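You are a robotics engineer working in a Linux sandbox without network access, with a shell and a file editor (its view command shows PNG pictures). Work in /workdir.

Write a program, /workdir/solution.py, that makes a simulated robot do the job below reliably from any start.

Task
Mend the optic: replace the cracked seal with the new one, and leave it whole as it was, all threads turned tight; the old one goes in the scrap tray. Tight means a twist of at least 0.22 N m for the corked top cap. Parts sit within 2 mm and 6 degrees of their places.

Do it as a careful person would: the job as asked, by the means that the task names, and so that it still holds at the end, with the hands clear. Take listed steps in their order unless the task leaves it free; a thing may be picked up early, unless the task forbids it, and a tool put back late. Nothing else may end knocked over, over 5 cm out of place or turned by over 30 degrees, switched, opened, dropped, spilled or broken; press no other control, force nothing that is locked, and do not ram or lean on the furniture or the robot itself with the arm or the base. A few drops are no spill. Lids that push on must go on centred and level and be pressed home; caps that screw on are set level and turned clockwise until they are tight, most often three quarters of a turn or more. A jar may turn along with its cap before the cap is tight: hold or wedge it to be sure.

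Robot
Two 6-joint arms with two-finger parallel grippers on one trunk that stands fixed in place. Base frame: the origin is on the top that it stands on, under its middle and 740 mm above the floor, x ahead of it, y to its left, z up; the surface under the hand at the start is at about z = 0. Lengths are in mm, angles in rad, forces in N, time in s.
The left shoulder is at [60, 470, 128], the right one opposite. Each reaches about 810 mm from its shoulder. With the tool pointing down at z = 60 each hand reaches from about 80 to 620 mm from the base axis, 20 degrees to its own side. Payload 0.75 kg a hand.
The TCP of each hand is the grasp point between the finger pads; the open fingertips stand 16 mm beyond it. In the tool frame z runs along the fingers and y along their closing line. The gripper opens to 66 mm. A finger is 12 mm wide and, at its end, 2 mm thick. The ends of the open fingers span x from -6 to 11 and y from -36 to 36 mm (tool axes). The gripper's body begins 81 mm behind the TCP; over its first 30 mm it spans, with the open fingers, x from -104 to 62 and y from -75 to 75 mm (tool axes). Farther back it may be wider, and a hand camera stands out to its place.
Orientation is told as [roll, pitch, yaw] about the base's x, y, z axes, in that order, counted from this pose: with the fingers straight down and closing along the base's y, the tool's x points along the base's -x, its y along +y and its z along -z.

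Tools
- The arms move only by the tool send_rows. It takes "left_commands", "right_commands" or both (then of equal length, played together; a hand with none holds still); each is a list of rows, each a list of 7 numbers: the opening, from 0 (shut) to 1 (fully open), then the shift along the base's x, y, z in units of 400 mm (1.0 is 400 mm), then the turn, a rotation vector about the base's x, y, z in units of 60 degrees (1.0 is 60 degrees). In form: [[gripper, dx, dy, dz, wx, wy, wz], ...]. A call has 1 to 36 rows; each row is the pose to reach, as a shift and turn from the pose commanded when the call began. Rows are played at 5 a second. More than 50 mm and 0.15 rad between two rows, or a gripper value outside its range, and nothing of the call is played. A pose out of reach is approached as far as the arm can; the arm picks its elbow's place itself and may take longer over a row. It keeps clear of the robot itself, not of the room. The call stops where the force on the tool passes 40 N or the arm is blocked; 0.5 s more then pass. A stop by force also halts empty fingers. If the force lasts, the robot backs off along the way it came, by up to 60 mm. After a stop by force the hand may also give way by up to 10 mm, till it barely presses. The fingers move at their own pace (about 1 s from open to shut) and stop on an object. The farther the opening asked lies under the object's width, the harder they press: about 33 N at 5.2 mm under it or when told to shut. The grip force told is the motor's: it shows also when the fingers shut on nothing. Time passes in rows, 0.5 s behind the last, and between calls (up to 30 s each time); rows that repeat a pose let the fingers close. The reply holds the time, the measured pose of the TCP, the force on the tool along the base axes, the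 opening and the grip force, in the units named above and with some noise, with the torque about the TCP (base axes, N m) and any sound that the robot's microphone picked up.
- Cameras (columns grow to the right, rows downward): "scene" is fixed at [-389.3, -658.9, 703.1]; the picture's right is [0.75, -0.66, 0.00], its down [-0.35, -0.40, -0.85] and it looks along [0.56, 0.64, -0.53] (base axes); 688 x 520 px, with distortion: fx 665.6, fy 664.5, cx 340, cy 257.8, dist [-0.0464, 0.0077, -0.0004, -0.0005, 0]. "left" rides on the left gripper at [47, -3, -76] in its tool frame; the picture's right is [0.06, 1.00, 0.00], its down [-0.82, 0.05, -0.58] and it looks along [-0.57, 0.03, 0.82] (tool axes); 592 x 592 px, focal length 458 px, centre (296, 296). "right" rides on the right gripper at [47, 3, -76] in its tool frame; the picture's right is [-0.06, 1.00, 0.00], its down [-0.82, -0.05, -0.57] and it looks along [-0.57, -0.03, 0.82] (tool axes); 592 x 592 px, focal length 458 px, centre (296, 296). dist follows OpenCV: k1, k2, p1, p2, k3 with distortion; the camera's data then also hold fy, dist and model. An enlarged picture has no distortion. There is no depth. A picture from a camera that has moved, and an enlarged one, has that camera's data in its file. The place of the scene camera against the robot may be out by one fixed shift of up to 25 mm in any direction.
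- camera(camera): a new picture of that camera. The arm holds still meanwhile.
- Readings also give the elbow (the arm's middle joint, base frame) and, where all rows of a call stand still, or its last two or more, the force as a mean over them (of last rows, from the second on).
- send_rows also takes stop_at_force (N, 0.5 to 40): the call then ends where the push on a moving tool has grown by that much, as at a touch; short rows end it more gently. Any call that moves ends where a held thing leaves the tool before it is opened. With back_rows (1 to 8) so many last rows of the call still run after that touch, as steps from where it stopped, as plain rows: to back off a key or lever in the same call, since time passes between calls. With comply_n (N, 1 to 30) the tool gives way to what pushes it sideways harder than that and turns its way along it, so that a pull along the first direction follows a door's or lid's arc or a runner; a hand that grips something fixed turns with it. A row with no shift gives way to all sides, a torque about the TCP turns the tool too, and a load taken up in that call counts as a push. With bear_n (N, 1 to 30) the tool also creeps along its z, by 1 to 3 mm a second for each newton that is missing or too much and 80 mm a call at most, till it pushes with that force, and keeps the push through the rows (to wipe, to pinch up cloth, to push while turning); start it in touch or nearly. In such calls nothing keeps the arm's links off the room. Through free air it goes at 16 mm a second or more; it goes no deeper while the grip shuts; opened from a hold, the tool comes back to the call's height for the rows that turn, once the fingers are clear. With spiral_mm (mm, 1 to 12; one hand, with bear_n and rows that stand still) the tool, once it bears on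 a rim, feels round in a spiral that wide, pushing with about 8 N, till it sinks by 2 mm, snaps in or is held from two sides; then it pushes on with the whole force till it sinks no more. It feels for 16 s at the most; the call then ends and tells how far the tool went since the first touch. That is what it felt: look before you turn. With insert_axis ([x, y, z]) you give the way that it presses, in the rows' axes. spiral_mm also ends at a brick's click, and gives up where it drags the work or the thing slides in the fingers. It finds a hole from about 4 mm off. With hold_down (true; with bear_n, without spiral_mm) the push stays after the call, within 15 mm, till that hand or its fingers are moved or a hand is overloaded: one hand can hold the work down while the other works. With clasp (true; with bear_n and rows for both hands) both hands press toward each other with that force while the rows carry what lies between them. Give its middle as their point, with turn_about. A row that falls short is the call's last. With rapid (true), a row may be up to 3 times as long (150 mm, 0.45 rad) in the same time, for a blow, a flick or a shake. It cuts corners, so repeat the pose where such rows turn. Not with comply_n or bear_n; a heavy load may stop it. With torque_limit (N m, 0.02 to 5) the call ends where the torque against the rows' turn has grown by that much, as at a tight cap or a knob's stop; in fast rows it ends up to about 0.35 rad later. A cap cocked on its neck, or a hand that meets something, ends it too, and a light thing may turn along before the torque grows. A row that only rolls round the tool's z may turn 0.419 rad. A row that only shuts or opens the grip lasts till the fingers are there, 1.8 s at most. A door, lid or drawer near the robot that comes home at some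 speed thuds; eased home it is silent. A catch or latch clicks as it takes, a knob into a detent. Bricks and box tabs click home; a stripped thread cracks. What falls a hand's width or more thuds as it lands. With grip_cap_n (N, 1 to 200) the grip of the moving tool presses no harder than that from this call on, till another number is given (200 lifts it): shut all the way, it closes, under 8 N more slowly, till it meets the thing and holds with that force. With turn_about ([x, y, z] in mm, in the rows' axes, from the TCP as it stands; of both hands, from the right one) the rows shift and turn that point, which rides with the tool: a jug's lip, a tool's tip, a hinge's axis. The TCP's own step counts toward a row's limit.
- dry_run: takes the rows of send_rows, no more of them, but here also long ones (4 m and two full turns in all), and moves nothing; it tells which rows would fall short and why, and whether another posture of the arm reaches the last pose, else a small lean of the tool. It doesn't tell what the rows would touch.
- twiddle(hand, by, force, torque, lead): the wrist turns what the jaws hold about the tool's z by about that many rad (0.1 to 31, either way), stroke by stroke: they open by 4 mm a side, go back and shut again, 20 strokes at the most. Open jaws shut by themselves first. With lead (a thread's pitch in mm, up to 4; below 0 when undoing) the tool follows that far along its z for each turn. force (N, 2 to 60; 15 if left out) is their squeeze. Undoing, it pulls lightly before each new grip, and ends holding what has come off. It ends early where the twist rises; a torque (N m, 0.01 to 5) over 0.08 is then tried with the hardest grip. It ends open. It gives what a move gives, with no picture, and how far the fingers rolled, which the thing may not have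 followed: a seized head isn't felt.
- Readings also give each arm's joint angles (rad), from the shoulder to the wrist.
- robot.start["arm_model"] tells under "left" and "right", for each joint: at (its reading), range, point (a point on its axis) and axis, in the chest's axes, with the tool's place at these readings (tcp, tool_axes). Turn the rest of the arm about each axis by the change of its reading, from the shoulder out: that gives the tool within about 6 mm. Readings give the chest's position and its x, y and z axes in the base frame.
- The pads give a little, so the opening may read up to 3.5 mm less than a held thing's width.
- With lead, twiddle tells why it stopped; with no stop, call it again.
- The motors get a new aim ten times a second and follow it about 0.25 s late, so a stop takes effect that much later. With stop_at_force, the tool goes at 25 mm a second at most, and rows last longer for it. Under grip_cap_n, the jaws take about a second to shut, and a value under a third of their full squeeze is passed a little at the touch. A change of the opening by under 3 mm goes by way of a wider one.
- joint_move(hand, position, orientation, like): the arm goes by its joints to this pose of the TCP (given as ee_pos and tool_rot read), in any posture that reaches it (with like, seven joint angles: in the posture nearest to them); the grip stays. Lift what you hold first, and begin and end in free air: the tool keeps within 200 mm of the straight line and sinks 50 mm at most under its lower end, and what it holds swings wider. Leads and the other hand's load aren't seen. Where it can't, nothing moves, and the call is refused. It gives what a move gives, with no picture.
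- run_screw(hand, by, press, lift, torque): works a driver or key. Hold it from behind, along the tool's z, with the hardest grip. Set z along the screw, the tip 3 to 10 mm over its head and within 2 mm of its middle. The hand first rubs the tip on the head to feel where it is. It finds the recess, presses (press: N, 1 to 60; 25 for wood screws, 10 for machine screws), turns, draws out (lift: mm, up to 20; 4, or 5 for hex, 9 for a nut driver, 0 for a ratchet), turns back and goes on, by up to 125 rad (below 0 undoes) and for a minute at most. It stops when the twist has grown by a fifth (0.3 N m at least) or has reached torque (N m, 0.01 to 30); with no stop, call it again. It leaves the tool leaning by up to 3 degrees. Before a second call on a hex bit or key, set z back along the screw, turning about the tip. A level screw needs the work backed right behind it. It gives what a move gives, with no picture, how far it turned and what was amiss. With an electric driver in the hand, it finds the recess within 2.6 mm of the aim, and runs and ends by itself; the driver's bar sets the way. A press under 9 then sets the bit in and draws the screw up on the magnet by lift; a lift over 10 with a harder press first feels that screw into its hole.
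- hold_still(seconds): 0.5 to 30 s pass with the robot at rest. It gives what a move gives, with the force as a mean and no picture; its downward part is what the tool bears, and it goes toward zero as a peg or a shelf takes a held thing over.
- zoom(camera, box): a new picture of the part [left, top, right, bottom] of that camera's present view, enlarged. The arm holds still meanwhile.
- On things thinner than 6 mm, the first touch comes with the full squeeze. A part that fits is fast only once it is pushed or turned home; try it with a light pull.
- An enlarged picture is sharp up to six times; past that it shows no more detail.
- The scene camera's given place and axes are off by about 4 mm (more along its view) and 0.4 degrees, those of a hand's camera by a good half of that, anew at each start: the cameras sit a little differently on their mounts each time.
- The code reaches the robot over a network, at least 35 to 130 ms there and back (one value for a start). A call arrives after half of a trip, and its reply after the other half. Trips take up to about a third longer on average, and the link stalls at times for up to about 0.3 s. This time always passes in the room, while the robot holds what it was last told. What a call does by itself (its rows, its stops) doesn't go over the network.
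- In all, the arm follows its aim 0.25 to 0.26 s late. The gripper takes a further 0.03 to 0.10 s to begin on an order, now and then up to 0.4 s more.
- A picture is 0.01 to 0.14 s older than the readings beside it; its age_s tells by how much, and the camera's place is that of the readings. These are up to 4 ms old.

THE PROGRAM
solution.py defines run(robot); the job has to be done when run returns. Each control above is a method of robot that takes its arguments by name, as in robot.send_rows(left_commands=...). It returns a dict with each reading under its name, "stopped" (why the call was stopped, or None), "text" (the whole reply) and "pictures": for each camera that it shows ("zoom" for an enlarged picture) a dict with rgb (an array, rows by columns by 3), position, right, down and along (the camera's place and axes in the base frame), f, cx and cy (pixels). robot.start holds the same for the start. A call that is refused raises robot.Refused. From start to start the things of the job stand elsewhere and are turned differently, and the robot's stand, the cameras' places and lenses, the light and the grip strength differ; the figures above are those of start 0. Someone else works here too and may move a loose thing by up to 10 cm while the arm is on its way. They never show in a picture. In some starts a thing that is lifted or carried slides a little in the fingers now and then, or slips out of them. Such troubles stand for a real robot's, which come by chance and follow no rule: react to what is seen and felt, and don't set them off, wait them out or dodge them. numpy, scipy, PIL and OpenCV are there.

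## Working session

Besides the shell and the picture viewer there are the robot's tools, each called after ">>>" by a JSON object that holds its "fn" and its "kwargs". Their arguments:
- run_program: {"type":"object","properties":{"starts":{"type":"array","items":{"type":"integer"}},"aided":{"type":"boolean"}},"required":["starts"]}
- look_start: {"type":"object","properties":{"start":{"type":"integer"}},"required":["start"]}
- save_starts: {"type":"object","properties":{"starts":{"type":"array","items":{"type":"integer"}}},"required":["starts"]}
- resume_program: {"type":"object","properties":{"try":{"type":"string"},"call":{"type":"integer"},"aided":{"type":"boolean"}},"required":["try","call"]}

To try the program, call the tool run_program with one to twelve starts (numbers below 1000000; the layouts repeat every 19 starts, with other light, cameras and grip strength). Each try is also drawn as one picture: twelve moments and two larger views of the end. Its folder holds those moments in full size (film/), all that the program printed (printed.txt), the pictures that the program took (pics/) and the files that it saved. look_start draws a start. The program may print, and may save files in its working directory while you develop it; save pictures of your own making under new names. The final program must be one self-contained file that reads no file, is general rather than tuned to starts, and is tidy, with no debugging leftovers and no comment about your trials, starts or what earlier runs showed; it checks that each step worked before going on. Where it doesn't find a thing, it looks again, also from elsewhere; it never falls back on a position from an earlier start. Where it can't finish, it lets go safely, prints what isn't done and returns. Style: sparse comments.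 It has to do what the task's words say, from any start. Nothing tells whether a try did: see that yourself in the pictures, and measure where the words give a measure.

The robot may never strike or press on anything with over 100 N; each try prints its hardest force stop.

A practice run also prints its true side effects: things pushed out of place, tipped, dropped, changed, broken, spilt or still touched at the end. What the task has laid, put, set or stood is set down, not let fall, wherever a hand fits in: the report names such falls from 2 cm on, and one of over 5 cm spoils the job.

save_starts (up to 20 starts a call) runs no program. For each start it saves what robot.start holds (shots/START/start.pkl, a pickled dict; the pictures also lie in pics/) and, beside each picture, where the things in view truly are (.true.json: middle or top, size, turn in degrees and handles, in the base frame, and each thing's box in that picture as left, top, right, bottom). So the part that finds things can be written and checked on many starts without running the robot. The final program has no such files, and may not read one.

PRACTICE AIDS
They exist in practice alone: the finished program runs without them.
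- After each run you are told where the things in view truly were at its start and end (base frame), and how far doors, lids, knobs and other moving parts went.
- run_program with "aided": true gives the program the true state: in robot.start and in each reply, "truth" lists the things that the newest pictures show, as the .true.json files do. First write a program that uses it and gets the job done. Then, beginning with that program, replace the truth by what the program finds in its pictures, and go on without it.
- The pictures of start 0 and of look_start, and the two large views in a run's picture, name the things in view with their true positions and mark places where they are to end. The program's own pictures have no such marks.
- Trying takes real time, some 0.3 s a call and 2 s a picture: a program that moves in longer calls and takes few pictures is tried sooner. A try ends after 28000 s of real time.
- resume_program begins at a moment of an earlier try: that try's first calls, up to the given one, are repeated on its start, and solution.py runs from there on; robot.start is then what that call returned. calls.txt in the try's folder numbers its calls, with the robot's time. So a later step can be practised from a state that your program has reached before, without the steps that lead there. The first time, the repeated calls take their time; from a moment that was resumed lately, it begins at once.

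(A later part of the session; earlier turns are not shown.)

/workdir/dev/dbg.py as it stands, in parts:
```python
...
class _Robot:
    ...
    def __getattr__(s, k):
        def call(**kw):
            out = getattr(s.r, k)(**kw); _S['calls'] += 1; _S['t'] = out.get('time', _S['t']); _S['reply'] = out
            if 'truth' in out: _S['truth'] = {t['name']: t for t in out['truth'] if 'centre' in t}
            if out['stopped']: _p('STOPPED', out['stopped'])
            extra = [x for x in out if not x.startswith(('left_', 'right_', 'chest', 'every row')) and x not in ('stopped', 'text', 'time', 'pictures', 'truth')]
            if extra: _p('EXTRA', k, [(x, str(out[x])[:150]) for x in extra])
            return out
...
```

```bash
cd /workdir; sed -i "s/'chest', 'every row'))/'chest', 'every row', 'left joints', 'right joints', 'taken', 'stopped in'))/" dev/dbg.py; grep -v "EXTRA" runs/023_start2/log.txt | cut -c1-190 | awk 'NR>82' | head -90; grep EXTRA runs/023_start*/log.txt | grep -v "joints allow\|taken" | head
```

```text
 234.3 c125     =lay True 
 234.3 c126     =look  L12 [] hand[  75.9 -155.1   85. ] optic[136.1 -37.6] 
 234.3 c126     =find True cap [0.8] [  76.3 -155.2   18.2] t0.0 TRUE[  79. -156.   20.] t0
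 234.3 c126     =sight True cap [] [  76.3 -155.2   18.2] t0.0 TRUE[  79. -156.   20.] t0
 234.3 c126    =lay_aside True 
 234.3 c126   bring tube 
 234.3 c126    take right tube
 239.2 c128     =travel  right [129.6 -40.9 165. ] yaw -165 miss [ 0.9 -0.8 -2.2]
 239.2 c129     =look  L13 [0.92] hand[130.8 -42.6 162.7] optic[136.1 -37.8] 
 239.2 c129     =sight True tube [0.93] [136.3 -38.6  98.5] t0.4 TRUE[140. -40.  99.] t0
 241.0 c130     =goto True [-0.3  0.2 -1.5 -0.1  0.1  0.3]
 243.1 c131     =goto True [ 0.1 -0.7 -0.6 -0.3  0.  -0.2]
 243.1 c132     =look  L14 [0.95] hand[133.1 -39.7 116.6] optic[136.2 -37.4] 
 243.1 c132     =sight True tube [0.88] [136.5 -38.1  98.9] t0.4 TRUE[140. -40.  99.] t0
 246.2 c134     =goto True [-0.1 -0.4  1.1  0.3 -0.1 -0.1]
 251.9 c139     =creep True to 105.9 at [132.3 -39.4 106.2] 
 254.0 c140     =close  w 37.9
 257.3 c143     =creep True to 112.4 at [133.1 -39.2 112.8] [136.8 -38.1 105.4] t1.1 TRUE[141. -40. 105.] t1
 259.9 c145     =look  L15 [0.84, 0.82] hand[133.1 -41.6 175.1] optic[136.2 -37.4] held[ 4.6 -0.2 28.6] t0.1 -> [137.5 -40.1 167.5] t1.5 TRUE[141. -42. 168.] t1
 259.9 c145    =take True 
 259.9 c145    lay_aside right
 259.9 c145     lay right [ 112. -240.    0.]
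 266.4 c147      =travel  right [ 111.9 -235.4   53.6] yaw 88 miss [0.4 0.3 0.8]
 266.4 c148      =look  L16 [0.94] hand[ 111.8 -235.3   54.6] optic[136.2 -37.4] held[ 4.3 -0.1 28.8] t0.2 -> [ 111.9 -239.7   46.8] t0.3 TRUE[ 111. -242.   47.] t1
 268.3 c149      =goto True [-1.  -0.5  1.3  0.  -0.1 -0. ]
 275.2 c155      =creep False to 13.8 at [ 111.4 -235.9   28.8] [ 111.4 -240.3   21. ] t0.4 TRUE[ 110. -244.   21.] t0
 279.9 c158     =lay True 
 279.9 c159     =look  L17 [] hand[ 110.8 -235.9   85.6] optic[136.2 -37.4] 
 279.9 c159     =find True tube [0.96] [ 110.1 -240.5   21.1] t0.0 TRUE[ 110. -244.   21.] t0
 279.9 c159     =sight True tube [] [ 110.1 -240.5   21.1] t0.0 TRUE[ 110. -244.   21.] t0
 279.9 c159    =lay_aside True 
 279.9 c159   bring cracked seal  
 279.9 c159    take left cracked seal
 285.9 c161     =travel  right [ 170. -330.  330.] yaw 94 miss [-0.3 -1.7 -2.2]
 292.3 c163     =travel  left [133.2 -43.8 165. ] yaw -93 miss [ 0.7 -1.2 -2.7]
 292.3 c164     =look  L18 [0.82] hand[137.1 -51.4 149.5] optic[139.2 -37.1] 
 292.3 c164     =sight True cracked seal [0.69] [140.1 -38.3  76.9] t2.7 TRUE[140. -40.  76.] t0
 294.1 c165     =goto True [ 0.2  0.5  1.3 -0.1  0.  -0.2]
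 296.3 c166     =goto True [-0.4 -0.1  2.2 -0.2  0.1 -0.2]
 296.3 c167     =look  L19 [0.72] hand[140.3 -45.1 101.6] optic[139.8 -37.1] 
 296.3 c167     =sight True cracked seal [0.75] [140.4 -39.5  76.2] t2.5 TRUE[140. -40.  76.] t0
 306.9 c174     =goto False [ 0.1 -2.5  5.1 -0.9 -0.   0.5]
 311.4 c178     =creep True to 88.0 at [140.  -45.   88.3] 
 313.4 c179     =close  w 40.4
 319.1 c184     =creep True to 100.5 at [139.2 -46.  101.7] [139.5 -39.6  89.4] t1.3 TRUE[140. -40.  89.] t1
 321.8 c186     =look  L20 [0.93, 0.93] hand[139.6 -47.8 168.1] optic[140.1 -37.3] held[ 8.5 -0.1 17.4] t2.0 -> [139.8 -39.8 156. ] t0.5 TRUE[139. -40. 155.] t1
 321.8 c186    =take True 
 321.8 c186    scrap left
 326.4 c187     =travel  left [108.9 215.1 149.4] yaw -90 miss [ 0.4  0.4 -1.6]
 326.4 c188     =look  L21 [0.35] hand[109.3 213.1 147.8] optic[140.1 -37.3] held[ 8.5 -0.1 17.4] t2.0 -> [109.3 221.1 135.6] t0.2 TRUE[109. 222. 134.] t2
 326.4 c188     =find False scrap tray [0.07, 0.37, 0.37, 0.37, 0.37, 0.35] [108.8 223.1  15.7] t0.0 TRUE[120. 210.  14.] t0
 326.4 c188     lay_aside left
 326.4 c188      lay left [208. 108.   0.]
 331.5 c189       =travel  left [209.6 100.2  42.7] yaw -79 miss [ 0.1 -0.  -0.3]
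 331.5 c190       =look  L22 [0.94] hand[210.1  98.2  42.2] optic[140.1 -37.3] held[ 8.6 -0.1 17.3] t2.2 -> [208.4 106.1  30.2] t0.6 TRUE[209. 107.  30.] t1
 334.8 c192       =goto True [ 0.1 -1.2  1.8 -0.3 -0.1 -0. ]
 340.7 c197       =creep False to 2.6 at [209.3  98.5  18. ] [207.7 106.3   5.9] t0.1 TRUE[208. 105.   6.] t0
 345.4 c200      =lay True 
 345.4 c201      =look  L23 [] hand[209.8  95.1  86.8] optic[140.1 -37.3] 
 345.4 c201      =find True cracked seal [0.98] [207.7 106.    5.3] t0.0 TRUE[208. 105.   6.] t0
 345.4 c201      =sight True cracked seal [] [207.7 106.    5.3] t0.0 TRUE[208. 105.   6.] t0
 345.4 c201     =lay_aside True 
 345.4 c201     search scrap tray
 353.1 c204      =travel  left [170. 330. 330.] yaw -94 miss [-0.9  1.5 -0.9]
 368.8 c216      =find True scrap tray [1.0] [117.7 217.2  14. ] t0.0 TRUE[120. 210.  14.] t0
 368.8 c216     =search  
 368.8 c216    =scrap False 
 368.8 c216    take left cracked seal
 374.0 c217     =travel  left [208.5 102.1  85. ] yaw -79 miss [-0.1 -0.2 -2.9]
 374.0 c218     =look  L30 [] hand[208.8  99.8  82.1] optic[140.1 -37.3] 
 374.0 c218     =find True cracked seal [0.98] [208.1 106.1   5.8] t0.0 TRUE[208. 105.   6.] t0
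 374.0 c218     =sight True cracked seal [] [208.1 106.1   5.8] t0.0 TRUE[208. 105.   6.] t0
 375.7 c219     =goto True [ 0.4 -1.1  2.7 -0.3 -0.1 -0. ]
 377.8 c220     =goto True [-0.9  1.5 -2.1  0.5  0.2 -0. ]
 377.8 c221     =look  L31 [] hand[209.6  98.8  27.2] optic[140.2 -37.3] 
 377.8 c221     =find True cracked seal [0.96] [208.3 104.6   5.7] t0.0 TRUE[208. 105.   6.] t0
 377.8 c221     =sight True cracked seal [] [208.3 104.6   5.7] t0.0 TRUE[208. 105.   6.] t0
 377.8 c221     =goto True [-0.2  0.2  0.6  0.1  0.1 -0. ]
 381.3 c224     =creep True to 17.5 at [208.5 101.4  18.3] 
 383.3 c225     =close  w 40.3
 389.0 c230     =creep True to 30.5 at [209.3  97.9  30.6] [208.8 101.   17.8] t1.7 TRUE[209. 101.  18.] t2
 390.7 c232     =look  L32 [0.92] hand[209.9  94.7  45.2] optic[140.4 -37.5] held[ 5.2 -0.  18.1] t1.5 -> [209.   99.2  32.5] t0.5 TRUE[209. 100.  32.] t2
 390.7 c232    =take True 
 390.7 c232    scrap left
 395.8 c234     =travel  left [117.8 212.5 148.3] yaw -88 miss [-0.5 -0.6  0.5]
 395.8 c235     =look  L33 [0.27] hand[117.4 209.8 148.3] optic[140.4 -37.5] held[ 5.2 -0.  18.1] t1.5 -> [117.2 214.5 135.6] t0.3 TRUE[117. 215. 135.] t1
 395.8 c235     =find False scrap tray [0.0, 0.0, 0.0, 0.0, 0.0, 0.0] [117.7 217.2  14. ] t0.0 TRUE[120. 210.  14.] t0
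 395.8 c235     lay_aside left
 395.8 c235      lay left [208.  96.   0.]
 400.9 c236       =travel  left [208.8  91.4  43.2] yaw -79 miss [-0.5  1.9 -2.7]
```

```bash
cd /workdir && cat src/a_vision.py
```

```text
"""Mend the spirit optic: cap, tube and cracked seal come off; new seal, tube and cap go on.

The hand cameras measure everything by fitting edge models. Each fit also refines the joint
offsets of the arm, so that poses can be told in the true frame. Lengths are in mm.
"""
import cv2
import numpy as np
from scipy.spatial.transform import Rotation

inv = np.linalg.inv
norm = np.linalg.norm
DOWN = np.diag([-1., 1., -1.])


# Geometry

def spin(rotvec):
    return Rotation.from_rotvec(rotvec).as_matrix()


def unit(v):
    return v / norm(v, axis=-1, keepdims=True)


def wrap(angle):
    return (angle + np.pi) % (2 * np.pi) - np.pi


def pose(R=np.eye(3), p=(0, 0, 0)):
    T = np.eye(4)
    T[:3, :3], T[:3, 3] = R, p
    return T


def pose_of_axes(axes, p):
    return pose(Rotation.from_matrix(np.array(axes).T).as_matrix(), p)


def upright(p, yaw=0.):
    return pose(spin([0, 0, yaw]), p)


def heading(T):
    return np.arctan2(-T[0, 1], T[1, 1])


def lean(T):
    return np.arccos(np.clip(T[2, 2], -1, 1))


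def carry(T, points):
    return np.asarray(points, float) @ T[:3, :3].T + T[:3, 3]


def diff(A, B):
    return np.r_[A[:3, 3] - B[:3, 3], Rotation.from_matrix(A[:3, :3] @ B[:3, :3].T).as_rotvec()]


def shifted(T, d):
    return pose(spin(d[3:]) @ T[:3, :3], T[:3, 3] + d[:3])


def raised(T, dz):
    return pose(p=(0, 0, dz)) @ T


def apart(A, B):
    return norm(A[:2, 3] - B[:2, 3])


def circle(r, z, n=12):
    a = np.arange(n) * 2 * np.pi / n
    return np.c_[r * np.cos(a), r * np.sin(a), np.full(n, z)]


def disc(radius):
    return cv2.getStructuringElement(cv2.MORPH_ELLIPSE, (2 * radius + 1,) * 2)


# Pictures

def tones(rgb):
    """Brightness, greenness and warmth, on a log scale."""
    return cv2.transform(cv2.log(rgb + 8), np.array([[1 / 3, 1 / 3, 1 / 3], [-.5, 1, -.5], [1, 0, -1]]))


def sample(image, u):
    u = u.astype(np.float32)
    return cv2.remap(image, u[..., 0], u[..., 1], cv2.INTER_LINEAR)


def colour_maps(image):
    t = tones(cv2.GaussianBlur(image, (0, 0), 1))
    bright = t[::4, ::4][t[::4, ::4, 0] >= np.median(t[::4, ::4, 0])]
    table = np.median(bright[bright[:, 1] > np.percentile(bright[:, 1], 95) - .05], 0)
    light, green, warm = np.moveaxis(t - table, -1, 0)
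    maps = {'table': (green > -.05) & (abs(warm) < .2) & (light > -1.1),
            'red': (green < -.35) & (warm > .4),
            'brown': (green > -.3) & (warm > .3),
            'blue': warm < -.55,
            'dark': (light < -.7) & (abs(warm) < .4),
            'glass': (green < -.035) & (warm < -.06) & (warm > -.45) & (light > -.8)}
    maps['pale'] = ~maps['table'] & (light > -.8) & (abs(warm) < .3)
    return {name: m.astype(np.float32) for name, m in maps.items()}


class View:
    """A hand camera's picture with the joint readings at which it was taken."""

    def __init__(self, arm, picture):
        self.arm = arm
        self.q = arm.ik(arm.camera_pose(picture) @ inv(arm.nominal_mount), arm.q)
        self.f = picture['f']
        self.centre = np.array([picture['cx'], picture['cy']]) - .5
        self.image = cv2.GaussianBlur(picture['rgb'].astype(np.float32), (0, 0), .7)
        self.colours = colour_maps(self.image)
        self.clear = np.ones(self.image.shape[:2], np.float32)

    @property
    def pose(self):
        return self.arm.fk(self.q + self.arm.offset) @ self.arm.mount

    def pixels(self, points):
        return self.f * points[..., :2] / np.maximum(points[..., 2:], 1) + self.centre

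    def hide(self, points):
        """Mask what lies behind these points of the tool frame."""
        u = self.pixels(carry(inv(self.arm.mount), points))
        cv2.fillConvexPoly(self.clear, cv2.convexHull(u.astype(np.int32)), 0.)

    def colour_at(self, name, grid, offsets=((0, 0, 0),)):
        """For each grid point, the share of the points so offset from it that show this colour."""
        T, image = inv(self.pose), self.colours[name] * self.clear
        x, y, z = np.float32(np.moveaxis(carry(T, grid), -1, 0).copy())
        cx, cy = map(float, self.centre)
        total = 0
        for dx, dy, dz in np.float32(offsets @ T[:3, :3].T):
            scale = float(self.f) / np.maximum(z + dz, 1)
            total += cv2.remap(image, (x + dx) * scale + cx, (y + dy) * scale + cy, cv2.INTER_LINEAR)
        return total / len(offsets)

    def candidates(self, probes, grid, least=.15):
        """The best matches (worth, grid point) of a pattern of coloured probe points."""
        score = np.ones(grid.shape[:2])
        for name, points, weight in probes:
            score *= 1 - weight + weight * self.colour_at(name, grid, points)
        score = cv2.GaussianBlur(score, (0, 0), 1)
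        found = []
        while len(found) < 3 and score.max() > least:
            p = grid.reshape(-1, 3)[score.argmax()]
            found.append((score.max(), p))
            score[norm(grid - p, axis=-1) < 40] = 0
        return found


# Edge models. A row holds a point, its tangent, its outward normal, the mix of tones that rises
# outward there, and whether it is in sight from the eye.

DARK = np.array([2., 0, 0])
METAL = np.array([0, 10., 0])
BROWN = np.array([0, 1.5, -3.])
BLUE = np.array([0, 0, 3.])
GLASS = np.array([0, 8., 8.])
RED = np.array([0, 2., -.5])


def ring(r, z, tone, eye, side=0, n=48):
    P, N = circle(r, z, n), circle(1, 0, n)
    return np.c_[P, -N[:, 1], N[:, 0], N[:, 2], N, np.tile(tone, (n, 1)), np.sum((eye - P) * N, 1) * side >= 0]


def line(a, b, normal, tone, n, seen=True):
    a, b = np.array(a, float), np.array(b, float)
    t = (np.arange(n)[:, None] + .5) / n
    return np.c_[a + t * (b - a), np.tile(np.r_[unit(b - a), normal, tone, seen], (n, 1))]


def outline(r0, z0, r1, z1, tone, eye, n, flank):
    side = 1 if eye[2] > z0 else -1
    edges = [ring(r0, z0, tone, eye, side, n), ring(r1, z1, tone, eye, -1 if eye[2] > z1 else 1, n)]
    k = (r0 + (r1 - r0) * (eye[2] - z0) / (z1 - z0)) / norm(eye[:2])
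    for sign in (-1, 1):
        a = np.arctan2(eye[1], eye[0]) + sign * np.arccos(np.clip(k, -1, 1))
        N = np.array([np.cos(a), np.sin(a), 0])
        edges.append(line(N * r0 + [0, 0, z0], N * r1 + [0, 0, z1], N, tone, flank, abs(k) < .95))
    return np.vstack(edges)


def bore(r, z0, z1, tone, eye):
    edges = np.vstack([ring(r, z0, -tone, eye), ring(r, z1, -tone, eye)])
    P = edges[:, :3]
    other_end = P + ((z0 + z1 - 2 * P[:, 2]) / (eye[2] - P[:, 2]))[:, None] * (eye - P)
    edges[:, 12] = norm(other_end[:, :2], axis=1) < r - .5
    return edges


def behind(edges, eye, solids):
    """Hide the edges behind upright cylinders (x, radius, bottom, top)."""
    P = edges[:, :3]
    for x, r, z0, z1 in solids:
        for z in np.linspace(z0, z1, 6):
            t = (z - P[:, 2]) / (eye[2] - P[:, 2])
            Q = P + t[:, None] * (eye - P)
            edges[(z > P[:, 2] + .5) & (t < 1) & (np.hypot(Q[:, 0] - x, Q[:, 1]) < r), 12] = 0
    return edges


def cap_edges(eye):
    edges = np.vstack([outline(22, .5, 22.55, 14.7, DARK, eye, 72, 6),
                       outline(10.65, 14.7, 8.85, 39.2, BROWN, eye, 36, 6)])
    return behind(edges, eye, [(0, 8.5, 18, 39)])


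def tube_edges(eye):
    return np.vstack([outline(20.1, 0, 20.1, 42, GLASS, eye, 64, 10), bore(16.85, 0, 42, GLASS, eye)])


def seal_edges(tone):
    return lambda eye: np.vstack([outline(21.6, -.2, 21.6, 7.3, tone, eye, 64, 2), bore(13.7, 0, 11, tone, eye)])


def tray_edges(eye):
    edges = []
    for N, out, side in (([1, 0, 0], 68.8, 42), ([-1, 0, 0], 68.8, 42), ([0, 1, 0], 48.8, 62), ([0, -1, 0], 48.8, 62)):
        N = np.array(N)
        middle = N * (out - 6) if eye @ N > out + .2 * eye[2] else N * out + [0, 0, 28]
        along = np.cross(N, [0, 0, side])
        edges.append(line(middle - along, middle + along, N, RED, 24))
    return np.vstack(edges)


def optic_edges(seal, tube, cap, whole):
    """The fixed stand of the optic, as far as the parts on it leave it in sight."""
    def edges(eye):
        rows = [line([x, -51, 5.9], [x, 51, 5.9], [np.sign(x), 0, 0], METAL, 30) for x in (-38.85, 59.2)]
        rows += [line([-36, y, 5.9], [56, y, 5.9], [0, np.sign(y), 0], METAL, 30) for y in (-54.15, 54.15)]
        rows.append(ring(21, 47.4, DARK, eye, 1))
        solids = [(0, 19.5, 48, 70), (44, 15, 6, 60), (28, 14, 48, 60)]
        if seal:
            solids.append((0, 20, 70, 77))
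        else:
            rows.append(ring(21.15, 69.7, DARK, eye, -1))
        if tube:
            solids.append((0, 20.3, 78, 120))
        else:
            rows.append(ring(9.95, 81.6, -DARK, eye))
            solids += [(0, 8, 86, 88), (0, 6, 88, 131)]
        if cap:
            solids += [(0, 21, 121, 137), (0, 8.5, 138, 159)]
        if whole:
            rows.append(cap_edges(eye - [0, 0, 120]) + 120 * np.eye(13)[2])
        return behind(np.vstack(rows), eye, solids)
    return edges


def finger_edges(eye):
    rows = []
    for s in (-1, 1):
        y = 32.9 * s
        rows += [line([8.5, y, 16], [.1, y, 16], [0, -s, 0], DARK, 14),
                 line([-.9, y, 16], [-5.95, y, -14], [-1, -s, 0], DARK, 21)[1:],
                 line([9.45, y, 16], [14.05, y + 6.65 * s, -4], [1, 0, 1], DARK, 21)[1:]]
    return np.vstack(rows)


def find_edges(view, T, edges, reach):
    """Search across each model edge; gives the pixels found, their normals, weights and visibility."""
    P = carry(T, edges[:, :3])
    u = view.pixels(P)
    tangent = unit(view.pixels(carry(T, edges[:, :3] + .01 * edges[:, 3:6])) - u + 1e-12)
    normal = np.c_[-tangent[:, 1], tangent[:, 0]]
    normal *= np.sign(np.sum(normal * (view.pixels(carry(T, edges[:, :3] + .01 * edges[:, 6:9])) - u), 1))[:, None]
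    s = np.arange(-reach - 4, reach + 4.01, .5)
    across = u[:, None] + s[None, :, None] * normal[:, None]
    rgb = sum(sample(view.image, across + o * tangent[:, None]) for o in (-1.5, 0, 1.5)) / 3
    level = np.einsum('ijk,ik->ij', tones(rgb), edges[:, 9:12])
    rise = (level[:, 11:-5] - level[:, 5:-11]) * (sample(view.clear, across) > .99)[:, 8:-8]
    best = np.argmax((np.minimum(rise, 1.5) + .05 * rise) * np.exp(-.5 * (s[8:-8] / reach) ** 2), 1)
    rows = np.arange(len(edges))
    strength = np.clip(rise[rows, best] / .4, 0, 1) ** 2
    step = rgb[rows, best + 12] - rgb[rows, best + 4]
    slope = np.einsum('ijk,ik->ij', np.gradient(rgb, axis=1), step).clip(1e-6) ** 2
    d = s[best + 8]
    for _ in range(4):
        k = slope * np.exp(-.5 * ((s - d[:, None]) / 1.2) ** 2)
        d = k @ s / k.sum(1)
    inside = np.all((u > 5) & (u < np.array(view.clear.shape[::-1]) - 6), 1)
    seen = inside & (P[:, 2] > 1) & (edges[:, 12] > 0) & (sample(view.clear, u[None])[0] > .5)
    return u + normal * d[:, None], normal, strength * seen, seen


def fit(view, guess, model, sigma, reach=20, pivot=(0, 0, 0)):
    """Fit a model's pose in the camera frame; gives it, the share of edges matched, and its information."""
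    T, x, prior = guess, np.zeros(6), 4 / np.square(sigma)
    for window in [r for r in (45, 30, 20, 12, 8, 5, 3, 3) if r <= reach]:
        edges = model(inv(T)[:3, 3])
        target, normal, weight, seen = find_edges(view, T, edges, window)
        for k in range(4):
            P = carry(T, edges[:, :3])
            depth = np.maximum(P[:, 2:], 1)
            miss = np.sum((target - view.pixels(P)) * normal, 1)
            pull = np.c_[normal, -np.sum(normal * P[:, :2], 1, keepdims=True) / depth] * view.f / depth @ guess[:3, :3]
            J = np.c_[pull, np.cross(carry(inv(guess), P) - pivot - x[:3], pull)]
            w = weight / (1 + (miss / max(.8, window / (2 + 2 * k))) ** 2) ** 1.5
            x += np.linalg.solve(J.T @ (J * w[:, None]) + np.diag(prior), J.T @ (w * miss) - prior * x)
            R = spin(x[3:])
            T = guess @ pose(R, x[:3] + pivot - R @ pivot)
    score = np.sum((abs(miss) < 1.5) & (weight > .3)) / max(60, seen.sum())
    J = np.c_[pull @ R, np.cross(edges[:, :3], pull @ R)]
    return T, score, J.T @ (J * w[:, None]) / 4
```

```bash
cd /workdir && cat src/b_arm.py
```

```text
# The arms

JOINTS = [0, 1, 3, 4, 5, 6]
SHOULDER, WRIST = np.eye(6)[1], np.eye(6)[5]
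FINGER = np.array([[-1.5, -.5, 16.5], [10, -.5, 16.5], [10, 2.5, 16.5], [15, 9, -4], [24, 32, -25],
                   [27, 30, -60], [-15, 30, -60], [-15, -.5, -60]])


class Slipped(Exception):
    """The held part has left the fingers."""


class Stuck(Exception):
    """A step can't be finished."""


class Arm:
    """An arm whose joints have unknown offsets, and friction that the commands must cross."""

    def __init__(self, robot, name, offset):
        model = robot.start['arm_model'][name]
        chest = np.array(robot.start['chest position'])
        self.robot, self.name, self.offset = robot, name, offset
        self.zero = np.array(model['at'])[JOINTS]
        self.points = np.array(model['point'])[JOINTS] + chest
        self.axes = unit(np.array(model['axis'])[JOINTS])
        self.home = pose_of_axes(model['tool_axes'], model['tcp'] + chest)
        self.base = self.points[0, :2]
        self.side = np.sign(self.base[1])
        self.mount = self.nominal_mount = inv(self.home) @ self.camera_pose(robot.start['pictures'][name])
        self.opening, self.part, self.in_hand, self.parked = 1., None, None, False
        self.read(robot.start)
        self.command = self.fk(self.q + .6 * self.friction(self.q)[0])

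    @staticmethod
    def camera_pose(picture):
        return pose_of_axes([picture['right'], picture['down'], picture['along']], picture['position'])

    def chain(self, q):
        """The tool's pose and its Jacobian."""
        R, t, axes, points = np.eye(3), np.zeros(3), [], []
        for axis, point, turn in zip(self.axes, self.points, spin(self.axes * (q - self.zero)[:, None])):
            axes.append(R @ axis)
            points.append(R @ point + t)
            R, t = R @ turn, t + R @ (point - turn @ point)
        T = pose(R, t) @ self.home
        return T, np.vstack([np.cross(axes, T[:3, 3] - points).T, np.transpose(axes)])

    def fk(self, q):
        return self.chain(q)[0]

    def ik(self, goal, q):
        q = np.array(q, float)
        for _ in range(40):
            T, J = self.chain(q)
            step = np.linalg.solve(J, diff(goal, T))
            q[5] = wrap(q[5] + step[5])
            q[:5] += step[:5] / max(1, abs(step[:5]).max() / .3)
            if abs(step).max() < 1e-4:
                break
        return q

    @property
    def pose(self):
        return self.fk(self.q + self.offset)

    def joints(self, goal):
        """The readings at which the tool is truly at the goal, drawn in to what the arm can reach."""
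        out = goal[:2, 3] - self.base
        goal = pose(p=np.r_[unit(out) * min(0, self.reach(goal[2, 3]) + 8 - norm(out)), 0]) @ goal
        q = self.ik(goal, self.q + self.offset) - self.offset
        q[5] = wrap(q[5])
        return q

    @staticmethod
    def reach(z):
        """How far out the tool gets when it points down."""
        return np.sqrt(595 ** 2 - (z + 75) ** 2)

    def reaches(self, p):
        out = p[:2] - self.base
        way = self.base + np.linspace(0, 1, 30)[:, None] * out
        past_mast = np.hypot(np.maximum(way[:, 0], 0), way[:, 1]).min()
        return 150 < norm(out) < self.reach(p[2]) - 8 and past_mast > 55

    def bearing(self, p):
        """The yaw at which the last joint is in the middle of its range."""
        return np.arctan2(p[1] - self.base[1], p[0] - self.base[0])

    def read(self, reply):
        R = Rotation.from_euler('xyz', reply[self.name + '_tool_rot']).as_matrix() @ DOWN
        self.q = self.ik(pose(R, reply[self.name + '_ee_pos']), np.array(reply[self.name + '_joint angles'])[JOINTS])
        self.width = reply[self.name + '_width']
        self.twist = reply[self.name + '_moment'][2]

    def friction(self, q):
        """Middle and half-width of the band of commands within which each joint stays still."""
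        sag = norm(self.fk(q)[:2, 3] - self.base) / 23
        return np.array([[0, -sag, -6, 0, 0, 0], [3.5, sag + 3, 9, 3.5, 4.5, 4]]) / 1000

    def rows(self, poses):
        steps = [diff(T, self.command) for T in poses]
        return {self.name + '_commands': [[self.opening, *map(float, np.r_[d[:3] / 400, d[3:] * 3 / np.pi])]
                                          for d in steps]}

    def play(self, poses, **options):
        """Command these poses in turn; False if the call was stopped."""
        self.parked, fine = False, [self.command]
        for T in poses:
            start, d = fine[-1], diff(T, fine[-1])
            n = int(max(norm(d[:3]) / 48, norm(d[3:]) / .145)) + 1
            fine += [shifted(start, d * (k + 1) / n) for k in range(n)]
        for k in range(1, len(fine), 21):
            reply = self.robot.send_rows(**self.rows(fine[k:k + 21]), **options)
            self.read(reply)
            self.command = self.fk(self.q) if reply['stopped'] else fine[k:k + 21][-1]
            if self.part and self.width < 30:
                raise Slipped
            if reply['stopped']:
                return False
        return True

    def relax(self):
        return self.play([self.fk(self.q + self.friction(self.q)[0])])

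    def follow(self, path):
        """Go through these readings, leading each joint by its friction, and learn from the miss."""
        start = q = self.q
        way, poses = np.zeros(6), []
        for aim in path:
            way, q = np.clip(way + (aim - q) / .003, -1, 1), aim
            middle, half = self.friction(q)
            poses.append(self.fk(q + middle + way * half))
        if not self.play(poses + poses[-1:] * 2 + [self.fk(q + middle)]):
            return False
        moved = (abs(way) > .5) | (abs(self.q - start) > .004)
        self.command = self.fk(q + middle - .5 * moved * np.clip(q - self.q, -.04, .04))
        return True

    def route(self, goals, step=25):
        """Readings along straight lines through the goals; the last joint keeps within its range."""
        path = [self.q]
        for goal in goals:
            q, end = path[-1], self.joints(goal)
            start, turn = self.fk(q), (end - q) * WRIST
            d = diff(self.fk(end - turn), start)
            n = int(max(norm(d[:3]) / step, (norm(d[3:]) + norm(turn)) / .12)) + 1
            for k in range(1, n + 1):
                q = self.ik(shifted(start, d * k / n), q)
                path.append(q + turn * k / n)
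        return path[1:]

    def move(self, *goals, step=25):
        return self.follow(self.route(goals, step))

    def goto(self, goal, tolerance=1., step=25):
        """Move, then trim the place with the wrist, which has the least friction."""
        for attempt in range(7):
            d = diff(goal, self.pose)
            if abs(d[2]) > 3 or norm(d[:2]) > max(4, tolerance) or norm(d[3:]) > .025:
                self.move(goal, step=step)
            elif norm(d[:2]) > tolerance:
                J = self.chain(self.q + self.offset)[1]
                self.follow([self.q + np.r_[0, 0, 0, np.linalg.solve(J[:2, 3:5], d[:2]), 0]])
            else:
                return True
        return apart(goal, self.pose) < 2 * tolerance

    def swing(self, q, dz):
        """The turn of the shoulder alone that changes the height by dz."""
        return SHOULDER * dz / self.chain(q)[1][2, 1]

    def over(self, goal, dz):
        """The pose from which the shoulder alone lowers the tool by dz to the goal."""
        q = self.joints(goal) + self.offset
        return self.fk(q + self.swing(q, dz))

    def creep(self, z, push=7):
        """Go to height z by the shoulder alone; False if it is held up with the command `push` ahead."""
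        q, start, asked = self.q, self.pose[2, 3], -2.
        way = np.sign(z - start)
        middle, half = self.friction(q)
        edge = q + middle + half * np.sign(self.swing(q, way))
        for _ in range(14):
            left, lag = way * (z - self.pose[2, 3]), asked - way * (self.pose[2, 3] - start)
            if left < .7 or lag > push - .5:
                break
            asked += min(max(.7 * left, 1), push - lag, 8)
            if not self.play([self.fk(edge + self.swing(q, way * asked))] * 3):
                break
        self.relax()
        return way * (z - self.pose[2, 3]) < 1.5

    def roll(self, angle, dz=0., **options):
        """Turn the last joint alone, clockwise as seen from above, and go dz along the fingers."""
        n = int(abs(angle) / .13) + 1
        d = np.r_[self.command[:3, 2] * dz, self.command[:3, 2] * angle]
        poses = [shifted(self.command, d * (k + 1) / n) for k in range(n)]
        return self.play(poses + poses[-1:], **options)

    def close(self, force):
        self.opening = 0.
        self.play([self.command] * 2, grip_cap_n=force)

    def open(self, opening=1.):
        self.opening, self.part = opening, None
        self.play([self.command] * 2)

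    def can_play(self, goals):
        """Whether the robot's own body leaves room for the way through these poses."""
        poses = [self.fk(self.joints(goal)) for goal in goals]
        return 'short' not in self.robot.dry_run(**self.rows(poses))['text']

    def picture(self):
        view = View(self, self.robot.camera(camera=self.name)['pictures'][self.name])
        self.q = view.q
        return view

    def mask_fingers(self, view):
        for side in (-1, 1):
            view.hide((FINGER + [0, self.width / 2, 0]) * [1, side, 1])
        return view

    def calibrate_mount(self, views):
        """Find how the camera sits from where it sees the open fingers."""
        sigma = [5, 5, 5, .008, .008, .008]
        fits = [fit(view, raised(inv(self.nominal_mount), dz), finger_edges, sigma, 30, self.nominal_mount[:3, 3])
                for view in views for dz in (-5, 0, 5)]
        T, score, _ = max(fits, key=lambda result: result[1])
        if score > .6:
            self.mount = inv(T)
```

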